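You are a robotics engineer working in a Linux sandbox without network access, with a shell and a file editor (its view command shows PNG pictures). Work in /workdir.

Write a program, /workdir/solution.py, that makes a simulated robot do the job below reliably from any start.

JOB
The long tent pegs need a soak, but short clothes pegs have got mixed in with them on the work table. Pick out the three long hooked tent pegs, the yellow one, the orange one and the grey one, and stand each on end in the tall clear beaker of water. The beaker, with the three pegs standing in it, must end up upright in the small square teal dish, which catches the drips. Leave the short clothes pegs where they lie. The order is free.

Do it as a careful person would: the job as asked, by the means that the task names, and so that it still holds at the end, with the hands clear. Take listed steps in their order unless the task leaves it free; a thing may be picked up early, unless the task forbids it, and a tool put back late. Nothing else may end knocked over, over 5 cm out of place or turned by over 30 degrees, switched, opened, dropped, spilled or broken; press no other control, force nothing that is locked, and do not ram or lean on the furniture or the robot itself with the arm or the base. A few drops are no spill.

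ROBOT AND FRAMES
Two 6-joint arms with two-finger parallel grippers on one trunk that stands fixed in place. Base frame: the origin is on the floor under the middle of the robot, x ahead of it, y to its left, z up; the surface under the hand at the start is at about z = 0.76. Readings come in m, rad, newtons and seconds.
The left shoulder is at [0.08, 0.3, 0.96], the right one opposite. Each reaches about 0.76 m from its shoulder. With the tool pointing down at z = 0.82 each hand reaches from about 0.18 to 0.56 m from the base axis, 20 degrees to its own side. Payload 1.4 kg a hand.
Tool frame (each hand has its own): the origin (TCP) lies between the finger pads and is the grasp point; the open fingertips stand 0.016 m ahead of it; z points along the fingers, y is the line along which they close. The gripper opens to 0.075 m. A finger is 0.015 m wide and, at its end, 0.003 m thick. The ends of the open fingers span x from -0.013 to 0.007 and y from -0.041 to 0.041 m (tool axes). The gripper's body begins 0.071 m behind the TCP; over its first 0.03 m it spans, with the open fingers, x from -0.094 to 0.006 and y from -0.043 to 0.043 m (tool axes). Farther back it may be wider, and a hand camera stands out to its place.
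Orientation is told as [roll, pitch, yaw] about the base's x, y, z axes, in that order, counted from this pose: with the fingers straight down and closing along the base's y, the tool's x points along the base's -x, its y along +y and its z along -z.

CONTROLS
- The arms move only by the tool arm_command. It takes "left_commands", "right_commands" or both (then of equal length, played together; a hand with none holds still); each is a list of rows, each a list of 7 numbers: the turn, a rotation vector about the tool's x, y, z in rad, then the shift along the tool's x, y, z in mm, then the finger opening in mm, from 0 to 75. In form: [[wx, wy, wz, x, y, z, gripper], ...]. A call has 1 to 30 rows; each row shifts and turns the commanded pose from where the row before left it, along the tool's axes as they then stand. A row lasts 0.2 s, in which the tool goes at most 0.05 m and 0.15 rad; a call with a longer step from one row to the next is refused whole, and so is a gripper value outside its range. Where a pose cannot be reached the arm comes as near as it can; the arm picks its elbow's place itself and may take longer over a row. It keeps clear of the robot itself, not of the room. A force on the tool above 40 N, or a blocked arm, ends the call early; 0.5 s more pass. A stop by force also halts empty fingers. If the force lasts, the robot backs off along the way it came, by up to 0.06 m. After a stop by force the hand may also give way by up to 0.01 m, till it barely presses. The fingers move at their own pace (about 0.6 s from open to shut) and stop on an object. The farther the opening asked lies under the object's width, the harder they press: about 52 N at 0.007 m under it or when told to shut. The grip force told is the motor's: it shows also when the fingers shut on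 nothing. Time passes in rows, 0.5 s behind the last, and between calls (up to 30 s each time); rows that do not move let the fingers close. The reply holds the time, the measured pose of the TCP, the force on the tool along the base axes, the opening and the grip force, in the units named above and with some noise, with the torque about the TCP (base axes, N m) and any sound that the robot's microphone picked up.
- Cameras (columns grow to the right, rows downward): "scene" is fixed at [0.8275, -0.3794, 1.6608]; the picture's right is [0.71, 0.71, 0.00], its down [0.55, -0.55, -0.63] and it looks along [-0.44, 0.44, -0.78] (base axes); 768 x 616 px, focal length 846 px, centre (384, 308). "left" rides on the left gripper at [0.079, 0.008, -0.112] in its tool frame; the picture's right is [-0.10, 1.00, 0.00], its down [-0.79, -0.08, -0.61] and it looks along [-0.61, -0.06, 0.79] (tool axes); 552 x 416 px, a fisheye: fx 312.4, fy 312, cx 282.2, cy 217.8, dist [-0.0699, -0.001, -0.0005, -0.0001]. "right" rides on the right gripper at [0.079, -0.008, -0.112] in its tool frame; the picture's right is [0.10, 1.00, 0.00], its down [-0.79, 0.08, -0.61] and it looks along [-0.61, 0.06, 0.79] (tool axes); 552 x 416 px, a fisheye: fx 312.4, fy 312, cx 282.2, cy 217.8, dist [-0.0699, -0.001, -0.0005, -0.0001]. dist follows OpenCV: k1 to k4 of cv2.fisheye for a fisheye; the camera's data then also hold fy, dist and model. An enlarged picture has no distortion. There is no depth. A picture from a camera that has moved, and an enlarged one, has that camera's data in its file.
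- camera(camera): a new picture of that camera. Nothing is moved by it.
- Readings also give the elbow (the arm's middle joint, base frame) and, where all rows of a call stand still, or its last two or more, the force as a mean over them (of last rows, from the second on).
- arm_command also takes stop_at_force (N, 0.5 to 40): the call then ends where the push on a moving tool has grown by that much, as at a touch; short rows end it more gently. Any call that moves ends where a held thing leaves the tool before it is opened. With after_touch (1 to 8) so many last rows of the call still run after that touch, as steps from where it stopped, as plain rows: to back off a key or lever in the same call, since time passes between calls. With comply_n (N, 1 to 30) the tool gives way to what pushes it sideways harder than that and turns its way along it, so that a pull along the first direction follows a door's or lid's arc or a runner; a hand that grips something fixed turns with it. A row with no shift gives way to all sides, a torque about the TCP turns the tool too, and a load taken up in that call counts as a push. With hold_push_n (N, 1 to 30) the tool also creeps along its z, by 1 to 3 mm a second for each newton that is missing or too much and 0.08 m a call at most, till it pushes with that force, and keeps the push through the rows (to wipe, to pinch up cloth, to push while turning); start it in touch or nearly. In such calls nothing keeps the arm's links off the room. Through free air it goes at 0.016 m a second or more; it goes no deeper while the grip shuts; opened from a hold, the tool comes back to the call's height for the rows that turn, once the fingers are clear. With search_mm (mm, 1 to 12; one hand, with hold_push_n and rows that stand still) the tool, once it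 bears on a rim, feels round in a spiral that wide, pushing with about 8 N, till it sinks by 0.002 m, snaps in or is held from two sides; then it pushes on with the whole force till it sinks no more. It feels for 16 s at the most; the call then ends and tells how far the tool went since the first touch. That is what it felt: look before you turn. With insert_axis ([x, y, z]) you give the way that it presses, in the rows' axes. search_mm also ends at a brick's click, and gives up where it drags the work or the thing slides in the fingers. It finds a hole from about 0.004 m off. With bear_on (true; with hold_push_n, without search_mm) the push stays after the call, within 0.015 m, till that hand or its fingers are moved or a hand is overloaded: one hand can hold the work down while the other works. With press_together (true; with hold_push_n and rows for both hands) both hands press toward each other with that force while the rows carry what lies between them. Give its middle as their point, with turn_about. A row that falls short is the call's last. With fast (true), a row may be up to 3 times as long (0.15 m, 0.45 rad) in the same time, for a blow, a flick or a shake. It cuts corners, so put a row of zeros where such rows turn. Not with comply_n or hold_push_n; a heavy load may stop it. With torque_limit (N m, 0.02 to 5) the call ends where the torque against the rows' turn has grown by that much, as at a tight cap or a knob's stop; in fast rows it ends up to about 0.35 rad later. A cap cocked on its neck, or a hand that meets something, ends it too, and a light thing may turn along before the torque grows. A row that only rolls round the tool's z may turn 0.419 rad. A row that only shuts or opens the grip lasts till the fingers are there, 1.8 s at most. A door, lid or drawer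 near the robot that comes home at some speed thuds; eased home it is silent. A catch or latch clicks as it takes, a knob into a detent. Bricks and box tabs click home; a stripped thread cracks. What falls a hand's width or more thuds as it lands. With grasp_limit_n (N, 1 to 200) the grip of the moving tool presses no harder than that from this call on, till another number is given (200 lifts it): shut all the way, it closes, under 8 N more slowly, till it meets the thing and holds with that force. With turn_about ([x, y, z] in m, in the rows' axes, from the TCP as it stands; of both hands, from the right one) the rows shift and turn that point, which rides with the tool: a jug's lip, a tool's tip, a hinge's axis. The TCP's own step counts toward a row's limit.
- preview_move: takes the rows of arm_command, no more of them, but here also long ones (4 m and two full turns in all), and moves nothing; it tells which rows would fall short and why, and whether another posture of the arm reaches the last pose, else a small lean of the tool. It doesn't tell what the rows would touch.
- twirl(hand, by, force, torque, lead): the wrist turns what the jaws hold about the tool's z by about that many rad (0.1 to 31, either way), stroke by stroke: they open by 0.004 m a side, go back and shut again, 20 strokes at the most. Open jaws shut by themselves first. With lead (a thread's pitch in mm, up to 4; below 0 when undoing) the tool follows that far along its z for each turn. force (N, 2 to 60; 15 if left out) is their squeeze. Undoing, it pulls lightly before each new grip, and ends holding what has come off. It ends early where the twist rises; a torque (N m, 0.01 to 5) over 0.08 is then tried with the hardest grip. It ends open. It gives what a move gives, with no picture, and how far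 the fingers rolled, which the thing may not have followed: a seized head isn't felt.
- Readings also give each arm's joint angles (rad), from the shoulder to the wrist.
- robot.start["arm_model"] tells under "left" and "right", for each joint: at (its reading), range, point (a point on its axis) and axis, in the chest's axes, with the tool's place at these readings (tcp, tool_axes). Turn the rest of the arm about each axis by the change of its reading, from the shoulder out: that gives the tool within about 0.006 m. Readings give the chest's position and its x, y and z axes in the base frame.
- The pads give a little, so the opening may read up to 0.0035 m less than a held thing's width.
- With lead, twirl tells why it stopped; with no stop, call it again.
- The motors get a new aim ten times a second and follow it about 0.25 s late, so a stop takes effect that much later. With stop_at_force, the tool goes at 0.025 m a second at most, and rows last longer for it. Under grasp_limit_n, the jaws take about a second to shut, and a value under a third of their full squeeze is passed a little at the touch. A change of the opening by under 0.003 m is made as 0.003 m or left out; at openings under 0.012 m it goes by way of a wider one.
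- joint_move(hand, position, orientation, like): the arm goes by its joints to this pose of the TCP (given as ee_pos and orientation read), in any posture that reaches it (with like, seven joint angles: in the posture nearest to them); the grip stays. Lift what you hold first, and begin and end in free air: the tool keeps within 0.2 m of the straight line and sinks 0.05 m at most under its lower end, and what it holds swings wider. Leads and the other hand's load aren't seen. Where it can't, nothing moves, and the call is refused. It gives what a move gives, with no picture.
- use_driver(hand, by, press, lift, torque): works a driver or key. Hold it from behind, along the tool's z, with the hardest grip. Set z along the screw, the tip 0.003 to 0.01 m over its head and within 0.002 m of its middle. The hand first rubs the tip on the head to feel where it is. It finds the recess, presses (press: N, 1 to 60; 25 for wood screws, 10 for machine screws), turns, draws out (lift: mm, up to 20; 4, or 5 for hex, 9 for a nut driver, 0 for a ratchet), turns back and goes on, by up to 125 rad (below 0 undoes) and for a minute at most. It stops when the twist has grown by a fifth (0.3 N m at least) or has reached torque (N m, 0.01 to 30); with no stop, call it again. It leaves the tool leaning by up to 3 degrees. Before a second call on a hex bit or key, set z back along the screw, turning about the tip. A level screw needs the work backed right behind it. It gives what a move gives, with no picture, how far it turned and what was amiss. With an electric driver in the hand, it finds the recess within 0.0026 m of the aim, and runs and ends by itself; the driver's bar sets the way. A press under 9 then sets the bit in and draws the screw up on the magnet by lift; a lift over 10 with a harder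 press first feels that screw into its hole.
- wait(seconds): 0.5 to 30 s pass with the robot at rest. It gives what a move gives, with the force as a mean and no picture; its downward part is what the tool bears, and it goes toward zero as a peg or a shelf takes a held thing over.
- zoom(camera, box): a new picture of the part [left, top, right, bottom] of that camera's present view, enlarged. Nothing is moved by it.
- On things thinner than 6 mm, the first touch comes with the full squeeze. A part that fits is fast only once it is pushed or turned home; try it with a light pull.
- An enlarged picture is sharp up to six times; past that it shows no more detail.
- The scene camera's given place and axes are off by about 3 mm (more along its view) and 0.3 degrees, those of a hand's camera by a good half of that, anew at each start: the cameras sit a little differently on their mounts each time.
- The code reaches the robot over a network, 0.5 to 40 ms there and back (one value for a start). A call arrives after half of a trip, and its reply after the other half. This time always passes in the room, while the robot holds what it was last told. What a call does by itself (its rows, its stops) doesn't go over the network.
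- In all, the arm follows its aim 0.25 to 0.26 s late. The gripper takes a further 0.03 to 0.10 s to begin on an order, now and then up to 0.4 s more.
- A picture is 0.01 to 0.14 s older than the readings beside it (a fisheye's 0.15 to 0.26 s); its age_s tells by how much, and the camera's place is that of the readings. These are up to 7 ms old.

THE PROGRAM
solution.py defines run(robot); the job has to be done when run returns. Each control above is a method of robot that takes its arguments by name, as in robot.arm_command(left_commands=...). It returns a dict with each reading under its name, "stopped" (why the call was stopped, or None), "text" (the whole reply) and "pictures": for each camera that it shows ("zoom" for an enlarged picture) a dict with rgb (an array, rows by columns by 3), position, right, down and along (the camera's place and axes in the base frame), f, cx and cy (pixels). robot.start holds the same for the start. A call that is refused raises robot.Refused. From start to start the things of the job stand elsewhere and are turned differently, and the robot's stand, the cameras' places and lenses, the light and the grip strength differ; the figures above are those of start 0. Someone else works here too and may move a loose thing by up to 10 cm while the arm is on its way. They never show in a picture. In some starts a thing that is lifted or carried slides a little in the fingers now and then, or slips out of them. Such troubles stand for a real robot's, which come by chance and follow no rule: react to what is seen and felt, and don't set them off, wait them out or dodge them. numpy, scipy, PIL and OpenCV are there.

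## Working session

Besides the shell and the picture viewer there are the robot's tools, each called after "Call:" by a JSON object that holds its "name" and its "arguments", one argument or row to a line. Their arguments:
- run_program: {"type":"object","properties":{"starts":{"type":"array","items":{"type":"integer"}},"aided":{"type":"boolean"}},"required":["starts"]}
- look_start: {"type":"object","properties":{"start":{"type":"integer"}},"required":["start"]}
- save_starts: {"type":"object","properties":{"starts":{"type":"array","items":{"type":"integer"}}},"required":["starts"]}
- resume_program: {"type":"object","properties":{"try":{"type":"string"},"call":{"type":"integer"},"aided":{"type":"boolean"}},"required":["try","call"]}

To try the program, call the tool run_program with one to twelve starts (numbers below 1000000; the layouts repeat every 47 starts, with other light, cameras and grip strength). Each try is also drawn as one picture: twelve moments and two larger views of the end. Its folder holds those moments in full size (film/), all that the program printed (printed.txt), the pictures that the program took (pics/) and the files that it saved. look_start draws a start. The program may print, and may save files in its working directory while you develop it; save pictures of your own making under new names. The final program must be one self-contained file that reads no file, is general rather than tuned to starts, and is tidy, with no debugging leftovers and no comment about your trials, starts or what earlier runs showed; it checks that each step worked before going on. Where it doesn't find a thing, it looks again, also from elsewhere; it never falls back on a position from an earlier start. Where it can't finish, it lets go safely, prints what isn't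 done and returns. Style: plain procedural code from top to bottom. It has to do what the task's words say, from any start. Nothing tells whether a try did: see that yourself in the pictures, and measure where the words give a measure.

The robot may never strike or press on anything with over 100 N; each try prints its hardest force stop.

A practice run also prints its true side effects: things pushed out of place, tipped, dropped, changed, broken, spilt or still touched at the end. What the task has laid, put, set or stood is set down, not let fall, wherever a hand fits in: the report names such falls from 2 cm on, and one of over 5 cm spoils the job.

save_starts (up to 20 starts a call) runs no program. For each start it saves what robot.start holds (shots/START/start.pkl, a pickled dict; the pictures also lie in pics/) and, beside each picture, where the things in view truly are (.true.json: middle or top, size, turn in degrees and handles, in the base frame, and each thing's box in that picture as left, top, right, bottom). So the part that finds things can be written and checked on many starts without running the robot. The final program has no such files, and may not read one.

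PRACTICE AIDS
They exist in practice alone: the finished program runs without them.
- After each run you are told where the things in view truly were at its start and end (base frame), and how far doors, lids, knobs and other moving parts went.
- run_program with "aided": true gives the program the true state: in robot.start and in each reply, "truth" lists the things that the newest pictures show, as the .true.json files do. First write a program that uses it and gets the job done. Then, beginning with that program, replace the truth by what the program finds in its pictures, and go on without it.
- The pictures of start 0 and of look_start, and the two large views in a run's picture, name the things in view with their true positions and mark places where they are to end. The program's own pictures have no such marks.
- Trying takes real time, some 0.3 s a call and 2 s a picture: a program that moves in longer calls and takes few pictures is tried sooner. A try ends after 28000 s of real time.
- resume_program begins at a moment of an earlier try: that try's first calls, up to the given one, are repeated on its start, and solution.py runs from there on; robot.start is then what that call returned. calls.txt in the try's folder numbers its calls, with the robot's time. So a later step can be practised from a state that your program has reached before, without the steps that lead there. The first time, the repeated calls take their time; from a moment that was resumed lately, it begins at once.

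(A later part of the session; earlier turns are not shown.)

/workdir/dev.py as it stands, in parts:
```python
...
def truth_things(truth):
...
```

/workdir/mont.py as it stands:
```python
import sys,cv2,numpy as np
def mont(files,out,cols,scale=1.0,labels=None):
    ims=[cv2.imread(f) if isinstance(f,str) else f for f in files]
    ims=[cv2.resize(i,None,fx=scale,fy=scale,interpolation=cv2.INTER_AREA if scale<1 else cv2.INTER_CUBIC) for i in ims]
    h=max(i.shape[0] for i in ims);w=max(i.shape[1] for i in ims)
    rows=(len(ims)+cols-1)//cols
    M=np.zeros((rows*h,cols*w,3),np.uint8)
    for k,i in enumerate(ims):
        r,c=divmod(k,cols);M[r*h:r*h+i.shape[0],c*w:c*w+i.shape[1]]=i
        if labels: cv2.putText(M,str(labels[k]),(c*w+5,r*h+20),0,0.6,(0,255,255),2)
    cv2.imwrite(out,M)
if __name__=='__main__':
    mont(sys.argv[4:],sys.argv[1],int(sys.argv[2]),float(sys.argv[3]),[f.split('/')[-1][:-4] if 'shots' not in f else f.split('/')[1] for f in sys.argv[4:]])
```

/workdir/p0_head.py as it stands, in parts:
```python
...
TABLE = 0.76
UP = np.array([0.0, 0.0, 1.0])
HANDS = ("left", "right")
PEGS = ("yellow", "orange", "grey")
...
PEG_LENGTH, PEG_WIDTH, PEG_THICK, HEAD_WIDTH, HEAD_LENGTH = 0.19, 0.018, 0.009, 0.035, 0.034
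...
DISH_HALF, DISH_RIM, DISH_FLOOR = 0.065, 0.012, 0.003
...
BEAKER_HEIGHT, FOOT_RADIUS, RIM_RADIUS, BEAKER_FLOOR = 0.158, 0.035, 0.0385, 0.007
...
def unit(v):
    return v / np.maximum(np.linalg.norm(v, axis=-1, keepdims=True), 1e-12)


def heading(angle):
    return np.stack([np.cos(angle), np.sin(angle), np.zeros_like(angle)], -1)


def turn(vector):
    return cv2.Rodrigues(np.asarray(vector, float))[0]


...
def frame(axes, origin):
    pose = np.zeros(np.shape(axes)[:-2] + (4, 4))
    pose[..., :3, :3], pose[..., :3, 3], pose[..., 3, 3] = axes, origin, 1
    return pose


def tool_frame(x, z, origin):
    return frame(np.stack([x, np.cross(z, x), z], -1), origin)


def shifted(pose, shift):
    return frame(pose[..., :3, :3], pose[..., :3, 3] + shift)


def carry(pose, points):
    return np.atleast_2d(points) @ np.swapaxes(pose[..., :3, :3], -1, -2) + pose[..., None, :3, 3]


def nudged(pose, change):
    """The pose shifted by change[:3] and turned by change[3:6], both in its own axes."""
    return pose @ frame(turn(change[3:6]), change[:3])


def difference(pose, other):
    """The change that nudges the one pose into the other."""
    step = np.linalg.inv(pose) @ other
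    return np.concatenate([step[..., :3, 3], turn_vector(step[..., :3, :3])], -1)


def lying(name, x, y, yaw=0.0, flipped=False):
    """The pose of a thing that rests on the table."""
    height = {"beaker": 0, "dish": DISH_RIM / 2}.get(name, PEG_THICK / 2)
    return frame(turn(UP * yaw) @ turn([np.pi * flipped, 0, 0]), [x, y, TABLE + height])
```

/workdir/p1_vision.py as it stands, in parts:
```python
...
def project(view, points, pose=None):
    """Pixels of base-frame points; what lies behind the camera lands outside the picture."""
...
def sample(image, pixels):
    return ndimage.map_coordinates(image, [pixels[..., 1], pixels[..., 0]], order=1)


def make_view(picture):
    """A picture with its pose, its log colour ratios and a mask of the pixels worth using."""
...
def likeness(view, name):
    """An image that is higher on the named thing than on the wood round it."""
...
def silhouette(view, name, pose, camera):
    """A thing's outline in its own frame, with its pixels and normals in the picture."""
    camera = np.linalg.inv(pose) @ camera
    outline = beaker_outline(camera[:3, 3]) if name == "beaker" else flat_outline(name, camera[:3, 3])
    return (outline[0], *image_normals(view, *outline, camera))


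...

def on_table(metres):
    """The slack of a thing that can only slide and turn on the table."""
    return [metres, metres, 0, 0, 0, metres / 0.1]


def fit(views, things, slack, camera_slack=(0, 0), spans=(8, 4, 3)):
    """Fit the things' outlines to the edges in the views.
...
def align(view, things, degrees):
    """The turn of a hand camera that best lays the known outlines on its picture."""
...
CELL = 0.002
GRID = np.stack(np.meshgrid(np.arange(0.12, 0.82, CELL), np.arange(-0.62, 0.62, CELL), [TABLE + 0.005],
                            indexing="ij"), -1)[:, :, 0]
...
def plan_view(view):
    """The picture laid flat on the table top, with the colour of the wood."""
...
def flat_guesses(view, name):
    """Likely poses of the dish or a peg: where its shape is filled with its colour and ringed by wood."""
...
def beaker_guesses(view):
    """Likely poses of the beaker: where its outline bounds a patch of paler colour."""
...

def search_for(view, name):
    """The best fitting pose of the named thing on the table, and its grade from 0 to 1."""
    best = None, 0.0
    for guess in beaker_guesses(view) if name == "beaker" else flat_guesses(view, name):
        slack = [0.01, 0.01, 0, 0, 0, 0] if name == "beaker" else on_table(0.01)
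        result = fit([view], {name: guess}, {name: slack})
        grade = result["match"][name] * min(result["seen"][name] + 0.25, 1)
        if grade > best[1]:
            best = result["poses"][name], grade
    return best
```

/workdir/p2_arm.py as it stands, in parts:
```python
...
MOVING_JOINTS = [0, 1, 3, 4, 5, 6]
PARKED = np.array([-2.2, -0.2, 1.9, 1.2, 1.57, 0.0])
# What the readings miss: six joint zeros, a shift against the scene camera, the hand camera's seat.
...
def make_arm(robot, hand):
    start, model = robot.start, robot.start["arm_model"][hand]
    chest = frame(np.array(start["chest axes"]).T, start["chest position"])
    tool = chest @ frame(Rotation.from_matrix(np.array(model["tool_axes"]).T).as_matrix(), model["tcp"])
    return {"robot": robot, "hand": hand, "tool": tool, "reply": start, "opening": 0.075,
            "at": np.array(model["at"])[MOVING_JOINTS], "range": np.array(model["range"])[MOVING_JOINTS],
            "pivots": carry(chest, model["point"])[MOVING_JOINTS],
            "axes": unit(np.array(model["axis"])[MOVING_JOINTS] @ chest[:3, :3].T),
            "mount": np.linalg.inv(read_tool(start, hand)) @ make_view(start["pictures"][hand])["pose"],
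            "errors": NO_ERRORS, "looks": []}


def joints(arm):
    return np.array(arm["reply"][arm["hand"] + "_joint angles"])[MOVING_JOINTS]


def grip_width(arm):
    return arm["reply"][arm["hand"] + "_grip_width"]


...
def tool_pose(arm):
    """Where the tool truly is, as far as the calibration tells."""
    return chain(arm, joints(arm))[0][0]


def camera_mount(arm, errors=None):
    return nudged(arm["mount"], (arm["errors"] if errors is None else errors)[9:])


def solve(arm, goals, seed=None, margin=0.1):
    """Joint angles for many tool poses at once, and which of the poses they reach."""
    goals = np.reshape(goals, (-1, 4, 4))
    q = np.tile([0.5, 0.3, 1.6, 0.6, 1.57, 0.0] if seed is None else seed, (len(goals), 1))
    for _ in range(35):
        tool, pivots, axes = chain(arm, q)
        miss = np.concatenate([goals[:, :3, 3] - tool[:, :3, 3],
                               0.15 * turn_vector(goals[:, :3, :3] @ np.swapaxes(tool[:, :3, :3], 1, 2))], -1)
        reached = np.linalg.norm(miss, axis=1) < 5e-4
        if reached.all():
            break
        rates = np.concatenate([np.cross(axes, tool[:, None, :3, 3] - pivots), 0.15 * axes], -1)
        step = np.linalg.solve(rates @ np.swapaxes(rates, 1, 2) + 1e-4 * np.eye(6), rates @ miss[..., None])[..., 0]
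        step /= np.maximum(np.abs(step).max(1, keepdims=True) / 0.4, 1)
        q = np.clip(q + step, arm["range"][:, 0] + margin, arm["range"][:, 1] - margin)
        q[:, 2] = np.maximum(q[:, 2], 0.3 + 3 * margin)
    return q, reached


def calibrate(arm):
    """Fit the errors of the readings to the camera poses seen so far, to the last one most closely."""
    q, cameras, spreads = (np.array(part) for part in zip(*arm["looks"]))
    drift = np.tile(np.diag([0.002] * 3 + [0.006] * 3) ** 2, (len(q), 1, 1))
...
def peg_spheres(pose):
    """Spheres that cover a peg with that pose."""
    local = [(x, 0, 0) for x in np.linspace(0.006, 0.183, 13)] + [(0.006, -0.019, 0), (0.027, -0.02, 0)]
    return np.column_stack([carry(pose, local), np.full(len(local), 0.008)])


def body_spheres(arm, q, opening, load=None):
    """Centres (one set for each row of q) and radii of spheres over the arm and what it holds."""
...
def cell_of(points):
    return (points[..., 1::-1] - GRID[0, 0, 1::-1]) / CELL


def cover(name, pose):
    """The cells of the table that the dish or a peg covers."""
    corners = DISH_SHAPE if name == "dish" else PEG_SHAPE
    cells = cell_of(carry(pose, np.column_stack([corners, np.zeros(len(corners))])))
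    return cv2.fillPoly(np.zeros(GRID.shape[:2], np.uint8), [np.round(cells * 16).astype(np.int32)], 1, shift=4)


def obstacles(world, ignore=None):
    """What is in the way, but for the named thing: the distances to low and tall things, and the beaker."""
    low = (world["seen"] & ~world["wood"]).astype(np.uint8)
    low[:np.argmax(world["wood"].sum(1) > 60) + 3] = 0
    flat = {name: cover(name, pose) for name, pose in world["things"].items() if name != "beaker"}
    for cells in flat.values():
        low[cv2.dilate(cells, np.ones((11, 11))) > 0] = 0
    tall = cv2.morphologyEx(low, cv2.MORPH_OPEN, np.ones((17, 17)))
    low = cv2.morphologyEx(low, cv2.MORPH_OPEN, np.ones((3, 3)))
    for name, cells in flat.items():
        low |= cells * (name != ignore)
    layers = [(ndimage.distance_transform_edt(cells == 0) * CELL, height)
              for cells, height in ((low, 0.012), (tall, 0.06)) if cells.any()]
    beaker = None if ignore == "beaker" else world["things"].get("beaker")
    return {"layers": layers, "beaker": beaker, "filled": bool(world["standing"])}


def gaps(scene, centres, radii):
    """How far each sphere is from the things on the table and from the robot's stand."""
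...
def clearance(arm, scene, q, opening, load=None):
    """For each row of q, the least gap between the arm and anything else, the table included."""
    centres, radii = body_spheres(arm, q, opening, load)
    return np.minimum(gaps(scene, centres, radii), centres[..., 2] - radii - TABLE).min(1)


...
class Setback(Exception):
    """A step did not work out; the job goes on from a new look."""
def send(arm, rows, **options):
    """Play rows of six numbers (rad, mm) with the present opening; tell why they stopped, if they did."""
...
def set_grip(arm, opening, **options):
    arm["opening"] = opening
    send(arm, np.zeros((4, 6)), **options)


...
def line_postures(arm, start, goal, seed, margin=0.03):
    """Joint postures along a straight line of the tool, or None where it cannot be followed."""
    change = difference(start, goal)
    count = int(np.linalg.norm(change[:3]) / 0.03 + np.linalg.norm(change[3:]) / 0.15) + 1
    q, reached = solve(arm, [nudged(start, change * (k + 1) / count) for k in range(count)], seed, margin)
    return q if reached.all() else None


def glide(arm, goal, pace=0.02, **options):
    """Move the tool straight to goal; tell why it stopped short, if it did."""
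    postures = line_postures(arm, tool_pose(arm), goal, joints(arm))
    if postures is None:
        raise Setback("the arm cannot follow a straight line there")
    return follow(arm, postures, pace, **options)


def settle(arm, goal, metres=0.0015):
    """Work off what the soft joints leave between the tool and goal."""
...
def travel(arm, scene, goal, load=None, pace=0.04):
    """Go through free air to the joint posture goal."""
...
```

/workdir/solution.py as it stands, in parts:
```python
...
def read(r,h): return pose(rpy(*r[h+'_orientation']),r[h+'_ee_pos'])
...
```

```bash
cd /workdir; python3 - <<'E'
s=open('/workdir/p2_arm.py').read()
s=s.replace('''        q = np.clip(q + step, arm["range"][:, 0] + margin, arm["range"][:, 1] - margin)
        q[:, 2] = np.maximum(q[:, 2], 0.3 + 3 * margin)
    return q, reached
''','''        q = np.clip(q + step, arm["range"][:, 0] + margin, arm["range"][:, 1] - margin)
    return q, reached


def strain(arm, q):
    """A cost that grows as joints come near their ends."""
    return np.exp(-np.minimum(q - arm["range"][:, 0], arm["range"][:, 1] - q) / 0.25).sum(-1)
''')
s=s.replace('''    return {"robot": robot,''','''    ranges = np.array(model["range"])[MOVING_JOINTS]
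    ranges[2, 0] = STRAIGHTEST_ELBOW
    return {"robot": robot,''').replace('''"range": np.array(model["range"])[MOVING_JOINTS],''','''"range": ranges,''')
s=s.replace("PARKED =","STRAIGHTEST_ELBOW = 0.5\nPARKED =")
s=s.replace('''    beaker = None if ignore == "beaker" else world["things"].get("beaker")
''','''    if "beaker" not in world["things"] and ignore != "beaker":
        layers.append((np.zeros(low.shape), BEAKER_HEIGHT))
    beaker = None if ignore == "beaker" else world["things"].get("beaker")
''')
open('/workdir/p2_arm.py','w').write(s)
E
cat > p3_task.py <<'E'

# ---------------------------------------------------------------- looking

SURE = 0.8
SEARCH_PLACES = [("left", 0.45, 0.1), ("right", 0.45, -0.15), ("left", 0.36, 0.35), ("right", 0.36, -0.38),
                 ("left", 0.33, 0.0), ("right", 0.33, -0.05), ("left", 0.62, 0.08), ("right", 0.62, -0.12)]


def scene_view(world):
    """A new picture of the scene camera, enlarged to the work area."""
    whole = make_view(world["robot"].start["pictures"]["scene"])
    pixels = project(whole, list(itertools.product((0.17, 0.75), (-0.48, 0.5), (TABLE, TABLE + 0.2))))
    box = np.clip([pixels.min(0), pixels.max(0)], 0, whole["rgb"].shape[1::-1])
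    return make_view(world["robot"].zoom(camera="scene", box=[int(v) for v in box.ravel()])["pictures"]["zoom"])


def hand_view(arm):
    """A new picture of the hand's camera, posed by the calibration, with the gripper masked out."""
    send(arm, np.zeros((1, 6)))
    view = make_view(arm["robot"].camera(camera=arm["hand"])["pictures"][arm["hand"]])
    mount, half = camera_mount(arm), grip_width(arm) / 2
    for side in (-1, 1):
        finger = [(x, side * (half + y), z) for x, z, thick in
                  ((0.007, 0.017, 0.004), (-0.008, 0.017, 0.004), (0.007, -0.07, 0.03), (-0.095, -0.06, 0.03))
                  for y in (0, thick)]
        cv2.fillConvexPoly(view["valid"], cv2.convexHull(project(view, finger, mount).astype(np.int32)), 0)
    view["valid"][int(project(view, [0.007, 0, -0.062], mount)[1]):] = 0
    view["valid"] = cv2.erode(view["valid"], np.ones((7, 7)))
    view["pose"] = tool_pose(arm) @ mount
    return view


def slack_of(name, metres):
    return [metres, metres, 0, 0, 0, 0] if name == "beaker" else on_table(metres)


def look(world, arm):
    """A hand picture; where it shows enough known things, they also improve the arm's calibration."""
    view, things = hand_view(arm), world["things"]
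    if len(things) > 1:
        if len(arm["looks"]) < 3:
            view["pose"] = align(view, things, 4 if arm["looks"] else 7)
        for _ in range(2):
            result = fit([view], things, {name: slack_of(name, 0.0015) for name in things}, (0.012, 0.05))
            things = {name: pose for name, pose in things.items()
                      if result["match"][name] > 0.7 and result["seen"][name] > 0.3}
            if len(things) < 2:
                break
        else:
            arm["looks"].append((joints(arm), result["camera"], result["spread"]))
            calibrate(arm)
        debug("look", arm, view, result)  # DEBUG
        view["pose"] = tool_pose(arm) @ camera_mount(arm)
    return view


def look_at(world, arm, point, like):
    """Look at a point from above everything on the table, in a posture near to like."""
    base = arm["pivots"][0]
    bearing = np.arctan2(point[1] - base[1], point[0] - base[0])
    sight, poses = turn([0, -0.25, 0])[:, 2], []
    for swing, pitch, roll, distance in itertools.product(
            (-0.5, 0, 0.5), (0, 0.25, 0.5, 0.75, 1.0), np.linspace(-1.6, 1.6, 7), (0.3, 0.36, 0.42)):
        axes = turn(UP * (bearing + swing)) @ turn([0, -pitch, 0]) @ np.diag([-1, 1, -1]) @ turn(UP * roll)
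        poses.append(frame(axes, point - axes @ (arm["mount"][:3, 3] + distance * sight)))
    q, reached = solve(arm, poses)
    centres, radii = body_spheres(arm, q, 0.075)
    scene = obstacles(world)
    high = ((centres[..., 2] - radii).min(1) > TABLE + 0.19) & (gaps(scene, centres, radii).min(1) > 0.03)
    if not np.any(reached & high):
        raise Setback("no posture to look from")
    eyes = carry(np.array(poses), arm["mount"][:3, 3])[:, 0] - point
    cost = 0.5 * np.linalg.norm(q - like, axis=1) + strain(arm, q) + 8 * np.hypot(*eyes[:, :2].T) + 3 * eyes[:, 2]
    make_room(world, arm)
    set_opening(arm, 0.075)
    travel(arm, scene, q[np.argmin(np.where(reached & high, cost, np.inf))])
    view = look(world, arm)
    note_table(world, view)
    return view


def set_opening(arm, opening):
    if abs(arm["opening"] - opening) > 0.002:
        set_grip(arm, opening)


def park(world, arm):
    if np.abs(joints(arm) - PARKED).max() > 0.2:
        travel(arm, obstacles(world), PARKED)


def make_room(world, arm):
    for other in world["arms"]:
        if other is not arm:
            park(world, other)


def note_table(world, view):
    """Add what a picture shows of bare wood and of things in the way."""
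    plan = plan_view(view)
    hue = likeness(plan, "orange") - likeness(plan["wood"], "orange")
    depth = plan["blue"] + 0.47 * plan["red"] > 0.55 * (plan["wood"]["blue"] + 0.47 * plan["wood"]["red"])
    sight = unit(view["pose"][:3, 3] - GRID)
    seen = (plan["valid"] > 0.9) & (sight[..., 2] > 0.45)
    if "beaker" in world["things"]:
        pixels = silhouette(view, "beaker", world["things"]["beaker"], view["pose"])[1]
        glass = cv2.fillConvexPoly(np.zeros_like(view["valid"]), cv2.convexHull(pixels.astype(np.int32)), 1)
        seen &= (sample(cv2.dilate(glass, np.ones((11, 11))), project(view, GRID)) < 0.1) | (hue > 0.1)
    world["seen"] |= seen
    world["wood"] |= seen & (np.abs(hue) < 0.1) & depth


def locate(world, view, name):
    """Find a thing in a picture, where it was or anywhere else, and note its pose."""
    pose, grade = None, 0
    if name in world["things"]:
        pose, grade = refine(view, name, world["things"][name])
    if grade < 0.92:
        pose, grade = max([(pose, grade), search_for(view, name)], key=lambda found: found[1])
    debug("locate", name, pose, grade, view)  # DEBUG
    if grade > SURE:
        world["things"][name] = pose
    return grade > SURE


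def middle(name, pose):
    return carry(pose, {"beaker": [0, 0, 0.06], "dish": [0, 0, 0]}.get(name, [PEG_LENGTH / 2, 0, 0]))[0]


def hunt(world, name):
    """Search for a thing with the hand cameras: where it last was, then all over the table."""
    places = [(hand, np.array([x, y, TABLE])) for hand, x, y in SEARCH_PLACES]
    if name in world["things"]:
        point = middle(name, world["things"][name])
        places = [(hand, point) for hand in (HANDS if point[1] > 0 else HANDS[::-1])] + places
    for hand, point in places:
        arm = world["arms"][HANDS.index(hand)]
        try:
            if locate(world, look_at(world, arm, point, [0.5, 0.2, 1.6, 1.2, 1.57, 0]), name):
                return
        except Setback:
            continue
    world["things"].pop(name, None)
    raise Setback(f"{title(name)} is nowhere to be seen")


def survey(world):
    """Clear the scene camera's view and find what lies on the table; returns the view and the finds."""
    make_room(world, None)
    view = scene_view(world)
    found = {name for name in ("dish", "beaker") + PEGS
             if name not in world["standing"] and locate(world, view, name)}
    world["seen"], world["wood"] = np.zeros((2,) + GRID.shape[:2], bool)
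    note_table(world, view)
    return view, found


def tune(world, arm):
    """Calibrate an arm on the things found, from unlike postures."""
    point = np.mean([middle(name, pose) for name, pose in world["things"].items()], 0)
    for like in ([0.5, 0, 1.8, 1.3, 1.57, 0], [0.9, -0.3, 2, 0, 2.3, -3], [0.1, -0.3, 2, 0, 0.9, 3]):
        view = look_at(world, arm, point, like)
        for name in ("dish", "beaker") + PEGS:
            if name not in world["things"] and name not in world["standing"] and arm["looks"]:
                locate(world, view, name)


def title(name):
    return f"the {name} tent peg" if name in PEGS else f"the {name}"


# ---------------------------------------------------------------- the beaker

PINCH_OPENING, CARRY_HEIGHT = 0.04, 0.028


def in_dish(world):
    inside = np.linalg.inv(world["things"]["dish"]) @ world["things"]["beaker"]
    return np.abs(inside[:2, 3]).max() < DISH_HALF - FOOT_RADIUS - 0.005


def rim_pinch(foot, bearing, side, tilt):
    """The tool pose that pinches the beaker's wall at that bearing, tilted along the wall."""
    depth = np.interp(tilt, [0.5, 1.1], [0.034, 0.028])
    along = side * heading(bearing + np.pi / 2)
    x, z = along * np.cos(tilt) - UP * np.sin(tilt), -along * np.sin(tilt) - UP * np.cos(tilt)
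    edges = depth * np.tan(tilt), -0.012 * np.cos(tilt) + (depth - 0.012 * np.sin(tilt)) * np.tan(tilt - 0.7)
    corner = foot + (RIM_RADIUS - 0.004) * heading(bearing) + (BEAKER_HEIGHT - depth) * UP - np.mean(edges) * along
    return tool_frame(x, z, corner - 0.006 * x - 0.016 * z)


def plan_beaker(world):
    """The best arm and pinch for taking the beaker, and the bearing at which to set it down."""
    ends = world["things"]["beaker"][:3, 3], dish_floor(world)
    scene = obstacles(world, "beaker")
    bearings = np.radians(np.arange(0, 360, 10))
    styles = list(itertools.product((-1, 1), np.radians(np.arange(10, 71, 10))))
    options = []
    for arm, (side, tilt) in itertools.product(world["arms"], styles):
        poses = np.array([[rim_pinch(foot, bearing, side, tilt) for bearing in bearings] for foot in ends])
        (q, reached), (above, free) = solve(arm, poses), solve(arm, shifted(poses, 0.06 * UP))
        fits = (reached & free & (clearance(arm, scene, q, PINCH_OPENING) > 0.02)).reshape(2, -1)
        q, cost = q.reshape(2, -1, 6), (strain(arm, q) + strain(arm, above)).reshape(2, -1)
        for a, b in itertools.product(np.flatnonzero(fits[0]), np.flatnonzero(fits[1])):
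            total = cost[0, a] + cost[1, b] + 0.3 * np.linalg.norm(q[0, a] - q[1, b]) + 3 * (tilt - 0.35) ** 2
            options.append((total, arm, (bearings[a], side, tilt), bearings[b], q[0, a], poses[0, a], poses[1, b]))
    for _, arm, pinch, bearing, q, start, end in sorted(options, key=lambda option: option[0])[:40]:
        if line_postures(arm, shifted(start, CARRY_HEIGHT * UP), shifted(end, CARRY_HEIGHT * UP), q) is not None:
            return arm, pinch, bearing, q
    raise Setback("the beaker is out of reach")


def dish_floor(world):
    return world["things"]["dish"][:3, 3] + (DISH_FLOOR - DISH_RIM / 2) * UP


def approach(world, arm, goal, seed, opening):
    """Bring the empty hand to goal through free air."""
    q, reached = solve(arm, goal, seed, 0.05)
    if not reached[0]:
        raise Setback("a place is out of reach")
    set_opening(arm, opening)
    travel(arm, obstacles(world), q[0])
    settle(arm, goal, 0.003)


def sight(world, arm, name, like):
    """Look at a thing from above; it must be where the plan has it."""
    planned = world["things"][name]
    view = look_at(world, arm, middle(name, planned), like)
    if not locate(world, view, name):
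        hunt(world, name)
        raise Setback(f"{title(name)} was not where it had been")
    miss = difference(planned, world["things"][name])
    if np.linalg.norm(miss[:3]) > 0.012 or np.linalg.norm(miss[3:]) > 0.12:
        raise Setback(f"{title(name)} has moved")
    return view


def move_beaker(world):
    arm, pinch, bearing, q = plan_beaker(world)
    sight(world, arm, "beaker", q)
    grasp = rim_pinch(world["things"]["beaker"][:3, 3], *pinch)
    debug("note", "beaker plan", arm["hand"], np.degrees(pinch), np.degrees(bearing), q)  # DEBUG
    approach(world, arm, shifted(grasp, 0.055 * UP), q, PINCH_OPENING)
    debug("shot", arm, "above beaker")  # DEBUG
    stopped = glide(arm, grasp, stop_at_force=15)
    settle(arm, grasp)
    debug("shot", arm, "at rim %s" % stopped)  # DEBUG
    set_grip(arm, 0.0)
    debug("shot", arm, "pinched")  # DEBUG
    glide(arm, shifted(grasp, CARRY_HEIGHT * UP), 0.008)
    settle(arm, shifted(grasp, CARRY_HEIGHT * UP), 0.004)
    debug("shot", arm, "lifted")  # DEBUG
    place = rim_pinch(dish_floor(world), bearing, *pinch[1:])
    glide(arm, shifted(place, CARRY_HEIGHT * UP), 0.015)
    settle(arm, shifted(place, CARRY_HEIGHT * UP), 0.003)
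    debug("shot", arm, "over dish")  # DEBUG
    stopped = glide(arm, shifted(place, -0.004 * UP), 0.005, stop_at_force=10)
    debug("shot", arm, "set down %s" % stopped)  # DEBUG
    set_grip(arm, PINCH_OPENING)
    world["things"]["beaker"] = frame(np.eye(3), dish_floor(world))
    glide(arm, shifted(place, 0.06 * UP))


# ---------------------------------------------------------------- the pegs

HEAD_GRIP, HEAD_OPENING, SHAFT_OPENING, HOVER = 0.016, 0.053, 0.036, 0.06


def peg_grasp(peg, along, side, tilt):
    """The tool pose whose fingertips straddle a lying peg, that far from its head's end."""
    axis = unit(peg[:3, 0] * [1, 1, 0])
    z = axis * np.sin(tilt) - UP * np.cos(tilt)
    x = side * (axis * np.cos(tilt) + UP * np.sin(tilt))
    spot = carry(peg, [along, (PEG_WIDTH - HEAD_WIDTH) / 2 if along < HEAD_LENGTH else 0, 0])[0]
    return tool_frame(x, z, spot + (0.006 * abs(np.sin(tilt)) - PEG_THICK / 2) * UP - 0.016 * z)


def rate_grasps(arm, scene, grasps, opening):
    """Postures for grasps on the table and their costs, which are endless where they will not do."""
    (q, reached), (above, free) = solve(arm, grasps), solve(arm, shifted(grasps, HOVER * UP))
    room = np.min([gaps(scene, *body_spheres(arm, posture, opening)).min(1)
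                   for posture in (q, (q + above) / 2, above)], 0)
    cost = strain(arm, q) + strain(arm, above) + 2 * np.exp(-np.maximum(room, 0) / 0.008)
    return q, np.where(reached & free & (room > 0.004), cost, np.inf)


def head_grasps(arm, scene, pegs):
    """For each lying peg: the cost, tilt and posture of the best grasp from which it can be stood up."""
    tilts = np.radians([15, 5, -5, -12])
    grasps = np.array([peg_grasp(peg, HEAD_GRIP, 1, tilt) for peg in pegs for tilt in tilts])
    q, cost = rate_grasps(arm, scene, grasps, HEAD_OPENING)
    cost = cost.reshape(len(pegs), -1) + [0, 0, 0.3, 0.8]
    best = cost.argmin(1)
    return cost.min(1), tilts[best], q.reshape(len(pegs), -1, 6)[np.arange(len(pegs)), best]


def standing_pose(foot, bearing, slot):
    """A peg's pose in the beaker, leaning towards bearing, behind slot others."""
    ahead, lean = heading(bearing), 0.12
    axis, normal = -(UP * np.cos(lean) + ahead * np.sin(lean)), UP * np.sin(lean) - ahead * np.cos(lean)
    tip = foot + (0.004 - 0.012 * slot) * ahead + (BEAKER_FLOOR + 0.003) * UP
    return tool_frame(axis, normal, tip - PEG_LENGTH * axis)


def plan_standing(world, arm, held):
    """The best way to stand a peg held like that in the beaker: cost, tool poses above and in it, posture."""
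    bearings = np.radians(np.arange(-100, 101, 10))
    foot, slot = world["things"]["beaker"][:3, 3], len(world["standing"])
    upturn = turn([np.pi * (held[2, 2] > 0), 0, 0])
    pegs = np.array([standing_pose(foot, bearing, slot) @ frame(upturn, 0) for bearing in bearings])
    ends = shifted(pegs, 0.006 * pegs[:, :3, 1]) @ np.linalg.inv(held)
    tops = shifted(ends, (0.205 if slot else 0.175) * UP)
    (q, reached), (above, free) = solve(arm, ends), solve(arm, tops)
    scene = {**obstacles(world), "filled": False}
    fits = reached & free & (clearance(arm, scene, q, HEAD_OPENING) > 0.004)
    cost = np.where(fits, strain(arm, q) + strain(arm, above) + 1.5 * (bearings - world["bearing"]) ** 2, np.inf)
    best = np.argmin(cost)
    return cost[best], tops[best], ends[best], above[best], bearings[best]


def plan_head_grasp(world, name):
    """The best arm and grasp for taking a peg straight to the beaker, or None."""
    peg, scene, options = world["things"][name], obstacles(world, name), []
    for arm in world["arms"]:
        cost, tilt, q = (part[0] for part in head_grasps(arm, scene, [peg]))
        if np.isfinite(cost):
            cost += plan_standing(world, arm, np.linalg.inv(peg_grasp(peg, HEAD_GRIP, 1, tilt)) @ peg)[0]
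        options.append((cost, arm, (HEAD_GRIP, 1, tilt), q))
    best = min(options, key=lambda option: option[0])
    return best[1:] if np.isfinite(best[0]) else None


def spare_places(world, name):
    """Poses in which a peg would lie on bare wood, clear of everything."""
    peg = world["things"][name]
    bare = world["wood"] | (cv2.dilate(cover(name, peg), np.ones((11, 11))) > 0)
    for other, pose in world["things"].items():
        if other not in (name, "beaker"):
            bare &= cover(other, pose) == 0
    bare = cv2.morphologyEx(bare.astype(np.uint8), cv2.MORPH_CLOSE, np.ones((3, 3)))
    room = ndimage.distance_transform_edt(bare) * CELL
    places = np.array([lying(name, x, y, yaw, peg[2, 2] < 0) for x, y, yaw in itertools.product(
        np.arange(0.26, 0.5, 0.03), np.arange(-0.48, 0.5, 0.03), np.radians(np.arange(60, 301, 20)))])
    points = carry(places, peg_spheres(np.eye(4))[:, :3])
    beaker = np.linalg.norm((points - world["things"]["beaker"][:3, 3])[..., :2], axis=-1)
    return places[(sample(room, cell_of(points)).min(1) > 0.03) & (beaker.min(1) > 0.11)]


def plan_relaying(world, name):
    """The best arm, grasp and new place for a peg that cannot be taken by its head where it lies."""
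    peg, scene, places = world["things"][name], obstacles(world, name), spare_places(world, name)
    styles = list(itertools.product((0.06, 0.085, 0.11, 0.135), (1, -1), np.radians([0, -15, 15, -30, 30])))
    options = []
    for arm in world["arms"] if len(places) else []:
        q, cost = rate_grasps(arm, scene, np.array([peg_grasp(peg, *style) for style in styles]), SHAFT_OPENING)
        cost += [10 * abs(along - 0.085) + abs(tilt) for along, _, tilt in styles]
        later = np.min([head_grasps(other, scene, places)[0] for other in world["arms"]], 0)
        near = later + 4 * np.linalg.norm(carry(places, [0.085, 0, 0])[:, 0] - middle(name, peg), axis=1)
        picks = [k for k in np.argsort(near)[:150] if np.isfinite(near[k])]
        for k in np.argsort(cost)[:8] if picks else []:
            if np.isfinite(cost[k]):
                ends = np.array([peg_grasp(places[pick], *styles[k]) for pick in picks])
                end_q, end_cost = rate_grasps(arm, scene, ends, SHAFT_OPENING)
                total = cost[k] + end_cost + near[picks] + 0.2 * np.linalg.norm(end_q - q[k], axis=1)
                best = np.argmin(total)
                options.append((total[best], arm, styles[k], q[k], places[picks[best]]))
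    best = min(options, key=lambda option: option[0], default=[np.inf])
    if not np.isfinite(best[0]):
        raise Setback(f"there is no way to take {title(name)}")
    return best[1:]


def touch_down(arm, goal):
    """Lower the tool till it lightly meets the table at about goal."""
    glide(arm, shifted(goal, 0.014 * UP))
    settle(arm, shifted(goal, 0.014 * UP))
    stopped = glide(arm, shifted(goal, -0.004 * UP), 0.004, stop_at_force=8)
    debug("note", "touch", stopped, difference(goal, tool_pose(arm)) * 1000, arm["reply"][arm["hand"] + "_contact_force"])  # DEBUG


def pick_peg(world, arm, name, style, q):
    """Take a peg off the table; returns its pose in the tool's frame."""
    by_head = style[0] < HEAD_LENGTH
    debug("note", "pick", name, arm["hand"], style, q)  # DEBUG
    sight(world, arm, name, q)
    approach(world, arm, shifted(peg_grasp(world["things"][name], *style), HOVER * UP), q,
             HEAD_OPENING if by_head else SHAFT_OPENING)
    result = fit([look(world, arm)], {name: world["things"][name]}, {name: on_table(0.004)}, spans=(14, 5, 3))
    debug("note", "hover", result["match"], result["seen"], difference(world["things"][name], result["poses"][name]) * 1000)  # DEBUG
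    if result["match"][name] < 0.7:
        raise Setback(f"{title(name)} has moved")
    peg = world["things"][name] = result["poses"][name]
    grasp = peg_grasp(peg, *style)
    touch_down(arm, grasp)
    set_grip(arm, 0.0)
    debug("shot", arm, "gripped")  # DEBUG
    held = np.linalg.inv(shifted(tool_pose(arm), (grasp[2, 3] - tool_pose(arm)[2, 3]) * UP)) @ peg
    del world["things"][name]
    arm["load"] = name
    glide(arm, shifted(grasp, HOVER * UP), 0.015)
    return check_hold(arm, name, held)


def check_hold(arm, name, held):
    """See how a peg now sits in the fingers."""
    view = hand_view(arm)
    view["pose"] = camera_mount(arm)
    result = fit([view], {name: held}, {name: [0.006, 0.002, 0.003, 0.03, 0.12, 0.03]}, spans=(14, 6, 3))
    debug("hold", arm, name, held, result, view)  # DEBUG
    if grip_width(arm) < 0.01 or result["match"][name] < 0.6:
        raise Setback(f"{title(name)} is not in the fingers")
    return result["poses"][name]


def relay_peg(world, name):
    arm, style, q, place = plan_relaying(world, name)
    held = pick_peg(world, arm, name, style, q)
    goal = peg_grasp(place, *style)
    travel(arm, obstacles(world), solve(arm, shifted(goal, HOVER * UP))[0][0], peg_spheres(held), 0.025)
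    touch_down(arm, goal)
    set_grip(arm, SHAFT_OPENING)
    world["things"][name] = place
    glide(arm, shifted(goal, HOVER * UP))


def stand_peg(world, name, arm, style, q):
    held = pick_peg(world, arm, name, style, q)
    cost, top, end, above, bearing = plan_standing(world, arm, held)
    debug("note", "standing", cost, np.degrees(bearing), above)  # DEBUG
    travel(arm, obstacles(world), above, peg_spheres(held), 0.03)
    held = check_hold(arm, name, held)
    cost, top, end, above, bearing = plan_standing(world, arm, held)
    glide(arm, top)
    settle(arm, top)
    debug("shot", arm, "over beaker", held)  # DEBUG
    stopped = glide(arm, shifted(end, 0.03 * UP), 0.01, stop_at_force=12)
    settle(arm, shifted(end, 0.03 * UP))
    stopped = stopped, glide(arm, end, 0.005, stop_at_force=12)
    settle(arm, end)
    debug("shot", arm, "in beaker %s" % (stopped,), held)  # DEBUG
    set_grip(arm, HEAD_OPENING)
    world["standing"][name], world["bearing"] = tool_pose(arm) @ held, bearing
    glide(arm, shifted(nudged(end, np.array([0, 0, -0.03, 0, 0, 0])), 0.05 * UP))
    debug("shot", arm, "released")  # DEBUG


# ---------------------------------------------------------------- the job

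def next_step(world):
    """Look, and do the next thing that the job needs; returns False when there is none."""
    view, found = survey(world)
    for arm in world["arms"]:
        if len(arm["looks"]) < 2:
            tune(world, arm)
    for name in ("dish", "beaker"):
        if name not in found:
            hunt(world, name)
    if not in_dish(world):
        move_beaker(world)
        return True
    world["things"]["beaker"][2, 3] = TABLE + DISH_FLOOR
    for name in PEGS:
        if name not in world["standing"]:
            if name not in world["things"]:
                hunt(world, name)
            plan = plan_head_grasp(world, name)
            if plan:
                stand_peg(world, name, *plan)
            else:
                relay_peg(world, name)
            return True
    return False


def make_world(robot):
    blank = np.zeros(GRID.shape[:2], bool)
    return {"robot": robot, "arms": [make_arm(robot, hand) for hand in HANDS], "things": {}, "standing": {},
            "seen": blank, "wood": blank, "bearing": 0.0}


def run(robot):
    world = make_world(robot)
    debug("init", world)  # DEBUG
    for arm in world["arms"]:
        glide(arm, shifted(tool_pose(arm), 0.07 * UP))
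    for _ in range(10):
        try:
            if not next_step(world):
                break
        except Setback as setback:
            print(f"Setback: {setback}.")
            break  # DEBUG
    debug("end", world)  # DEBUG
E
python3 - <<'E'
s=open('/workdir/p1_vision.py').read()
a=s.index("def search_for");
s=s[:a]+'''def refine(view, name, guess):
    """The pose on the table near guess that fits best, and its grade from 0 to 1."""
    result = fit([view], {name: guess}, {name: on_table(name, 0.01)})
    return result["poses"][name], result["match"][name] * min(result["seen"][name] + 0.25, 1)


def search_for(view, name):
    guesses = beaker_guesses(view) if name == "beaker" else flat_guesses(view, name)
    return max((refine(view, name, guess) for guess in guesses), key=lambda found: found[1], default=(None, 0))

'''
s=s.replace("def on_table(metres):","def on_table(name, metres):").replace("return [metres, metres, 0, 0, 0, metres / 0.1]",'return [metres, metres, 0, 0, 0, 0 if name == "beaker" else metres / 0.1]')
open('/workdir/p1_vision.py','w').write(s)
s=open('/workdir/p3_task.py').read()
a=s.index("def slack_of");b=s.index("def look(")
s=s[:a]+s[b:]
s=s.replace("slack_of(","on_table(").replace("on_table(0.004)","on_table(name, 0.004)")
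open('/workdir/p3_task.py','w').write(s)
E
cat > p4_debug.py <<'E'

import pickle
DBG = {"n": 0, "log": [], "shots": True}
np.set_printoptions(precision=3, suppress=True, linewidth=200)
def _draw(view, things, cam=None):
    im = view['rgb'][..., ::-1].copy()
    for n, t in things.items():
        if t is None: continue
        for u, v in silhouette(view, n, t, view['pose'] if cam is None else cam)[1]:
            if abs(u) < 2000 and abs(v) < 2000: cv2.circle(im, (int(round(u)), int(round(v))), 1, (255, 0, 255), -1)
    return im
def _save(tag, im):
    DBG["n"] += 1
    cv2.imwrite("d%03d_%s.jpg" % (DBG["n"], tag.replace(" ", "_")[:24].replace("/", "")), im)
    return DBG["n"]
def _lite(view):
    return {k: v for k, v in view.items() if k not in ("red", "blue", "light", "plan")}
def _say(*a):
    w = DBG["world"]
    print("[%5.1f]" % max(arm["reply"]["t"] for arm in w["arms"]), *a)
def debug(kind, *a):
    if kind == "init":
        DBG["world"] = a[0]
    elif kind == "note":
        _say(*a)
    elif kind == "look":
        arm, view, res = a
        n = _save("look", _draw(view, res["poses"], res["camera"]))
        _say("look", n, arm["hand"], " ".join("%s %.2f/%.2f" % (k[:3], res["match"][k], res["seen"][k]) for k in res["poses"]),
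             "pred", (difference(view["pose"], res["camera"]) * [1e3, 1e3, 1e3, 57, 57, 57]).round(1), "off", np.degrees(arm["errors"][:6]).round(1))
    elif kind == "locate":
        name, pose, grade, view = a
        if grade < 0.9 or "dist" in view:
            _say("locate", name, "hand" if "dist" in view else "scene", "%.2f" % grade, None if pose is None else middle(name, pose), _save("loc_" + name, _draw(view, {name: pose})) if grade < 0.9 else "")
    elif kind == "hold":
        arm, name, held, res, view = a
        n = _save("hold", _draw(view, res["poses"]))
        DBG["log"].append(("hold", name, held, _lite(view)))
        _say("hold", n, name, "w %.4f" % grip_width(arm), "%.2f/%.2f" % (res["match"][name], res["seen"][name]), (difference(held, res["poses"][name]) * [1e3, 1e3, 1e3, 57, 57, 57]).round(1))
    elif kind == "shot":
        arm, tag = a[:2]
        T = tool_pose(arm); r = arm["reply"]; h = arm["hand"]
        extra = ""
        if DBG["shots"]:
            whole = make_view(arm["robot"].start["pictures"]["scene"])
            c = T[:3, 3] - 0.06 * UP
            u, v = project(whole, c); hh = 0.16 * whole["f"] / np.linalg.norm(c - whole["position"])
            try:
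                z = arm["robot"].zoom(camera="scene", box=[int(max(0, u - hh)), int(max(0, v - hh)), int(min(768, u + hh)), int(min(616, v + hh))])
                view = make_view(z["pictures"]["zoom"])
                extra = _save(tag, _draw(view, {"grey": T @ a[2]} if len(a) > 2 else {}))
                DBG["log"].append(("shot", tag, T, a[2:], _lite(view), z.get("truth")))
                for t in z.get("truth") or []:
                    if t["name"] == "water beaker" or (t["name"] == "tent peg" and t["foot_top_z"][1] > 0.775):
                        extra = "%s | %s %s t%s z%s" % (extra, t["name"][-3:], t["centre"], t.get("tilt"), t["foot_top_z"][0])
            except arm["robot"].Refused as e:
                extra = str(e)
        _say(tag, T[:3, 3], "w %.4f" % grip_width(arm), "F", r[h + "_contact_force"], r[h + "_finger_force"], extra, ("mid %s" % middle("grey", T @ a[2])) if len(a) > 2 else "")
    elif kind == "end":
        pickle.dump((DBG["log"], {k: v for k, v in a[0].items() if k not in ("robot", "arms")}), open("log.pkl", "wb"))
E
cat > build.sh <<'E'
#!/bin/bash
cd /workdir
if [ "$1" = final ]; then cat p0_head.py p1_vision.py p2_arm.py p3_task.py | grep -v '# DEBUG' > solution.py
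else cat p0_head.py p1_vision.py p2_arm.py p3_task.py p4_debug.py > solution.py; [ "$1" = noshots ] && sed -i 's/"shots": True/"shots": False/' solution.py; fi
python3 -m py_compile solution.py && wc -l solution.py
E
chmod +x build.sh; ./build.sh
cat > a7.py <<'E'
from dev import *
import json
def debug(*a): pass
def mk(s):
    class R: pass
    R.start=pickle.load(open(f'shots/{s}/start.pkl','rb'))
    w=make_world(R);w['things']=truth_things(json.load(open(f'shots/{s}/pics/000_scene.true.json'))['things'])
    d=w['things']['dish'][:2,3]
    dx=round((w['things']['dish'][0,3]-0.41)/0.05)*0.05
    w['seen']=np.ones(GRID.shape[:2],bool);X,Y=GRID[...,0],GRID[...,1]
    dy=round(d[1]/0.05)*0.05
    w['wood']=(X>0.31+dx)&~((X>0.6+dx)&(np.abs(Y-0.33-dy)<0.1))&~((X>0.56+dx)&(np.abs(Y+0.31-dy)<0.07))&~((np.abs(X-0.45-dx)<0.036)&(np.abs(Y+0.19-dy)<0.007))
    return w
if __name__=='__main__':
  for s in range(20):
    w=mk(s);t0=time.time()
    try:
        arm,pinch,b,q=plan_beaker(w);o='%s t%.0f'%(arm['hand'][0],np.degrees(pinch[2]))
    except Setback as e: o='FAIL'
    w['things']['beaker']=frame(np.eye(3),dish_floor(w))
    for n in PEGS:
        p=plan_head_grasp(w,n)
        if not p:
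            try:
                arm,style,q,place=plan_relaying(w,n);o+=' | relay %s %.2f %d %.0f ->%s'%(arm['hand'][0],style[0],style[1],np.degrees(style[2]),place[:2,3].round(2));w['things'][n]=place;p=plan_head_grasp(w,n)
            except Setback as e: o+=' | NOWAY'
        if p:
            arm,style,q=p;peg=w['things'][n];c,top,end,ab,b=plan_standing(w,arm,np.linalg.inv(peg_grasp(peg,*style))@peg)
            o+=' | %s t%.0f b%.0f'%(arm['hand'][0],np.degrees(style[2]),np.degrees(b));w['standing'][n]=peg;w['bearing']=b;del w['things'][n]
        else: o+=' FAIL'
    print(s,o,'%.0fs'%(time.time()-t0))
E
python3 a7.py
```

```text
1165 solution.py
0 r t40 | relay l 0.06 1 -15 ->[0.44 0.3 ] | l t5 b-10 | l t5 b-10 | relay r 0.06 1 -15 ->[ 0.44 -0.3 ] | r t5 b0 5s
1 r t30 | l t-5 b-60 | l t15 b-60 | relay r 0.09 -1 0 ->[ 0.41 -0.12] | r t5 b80 6s
2 r t40 | relay l 0.06 1 -30 ->[0.44 0.36] | l t5 b-10 | l t-5 b-20 | relay r 0.09 -1 15 ->[ 0.35 -0.39] | r t15 b-10 5s
3 r t30 | relay l 0.09 1 -15 ->[0.47 0.06] | l t-5 b-10 | l t-5 b-20 | relay r 0.11 -1 0 ->[ 0.29 -0.39] | r t15 b-10 8s
4 r t30 | l t-12 b-10 | relay l 0.09 -1 15 ->[0.44 0.21] | l t15 b-20 | r t-5 b-10 5s
5 r t30 | l t-5 b-10 | l t5 b-20 | r t5 b40 1s
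6 r t30 | relay l 0.09 -1 0 ->[0.32 0.18] | l t5 b-20 | l t-5 b-20 | relay r 0.11 -1 15 ->[ 0.47 -0.21] | r t5 b60 10s
7 r t40 | l t-5 b-10 | l t15 b-10 | relay r 0.11 -1 0 ->[ 0.38 -0.3 ] | r t15 b0 4s
8 r t40 | relay l 0.09 -1 0 ->[0.35 0.21] | l t5 b-10 | relay l 0.09 1 -15 ->[0.38 0.18] | l t5 b-20 | l t15 b-20 9s
9 r t30 | relay l 0.09 -1 0 ->[0.29 0.42] | l t15 b-10 | l t-5 b-10 | l t15 b-20 4s
10 r t50 | relay l 0.09 -1 15 ->[0.44 0.21] | l t5 b-10 | relay l 0.09 -1 0 ->[0.38 0.18] | l t15 b-20 | relay r 0.09 1 -15 ->[ 0.44 -0.39] | r t5 b0 7s
11 r t60 | relay l 0.06 1 -15 ->[0.38 0.33] | l t5 b-10 | relay l 0.09 -1 0 ->[0.41 0.24] | l t15 b-20 | r t-5 b0 8s
12 r t50 | l t-5 b-10 | relay l 0.09 1 -15 ->[0.41 0.39] | l t5 b-20 | r t-5 b20 5s
13 r t40 | l t-5 b-30 | l t15 b-30 | r t15 b10 1s
14 r t50 | l t-12 b-10 | l t15 b-20 | r t-5 b-10 1s
15 r t40 | l t-5 b-10 | relay l 0.09 -1 -15 ->[0.41 0.36] | l t5 b-10 | r t-5 b10 5s
16 r t30 | l t-12 b-20 | r t15 b0 | r t-5 b0 1s
17 r t40 | r t15 b0 | relay l 0.09 -1 0 ->[0.32 0.12] | l t5 b-10 | r t-5 b0 5s
18 r t40 | relay l 0.09 -1 15 ->[0.38 0.24] | l t15 b-10 | l t5 b-20 | relay r 0.09 1 -15 ->[ 0.44 -0.39] | r t5 b0 5s
19 r t40 | l t5 b-10 | relay l 0.09 -1 0 ->[0.35 0.36] | l t15 b-20 | r t-5 b0 5s
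```

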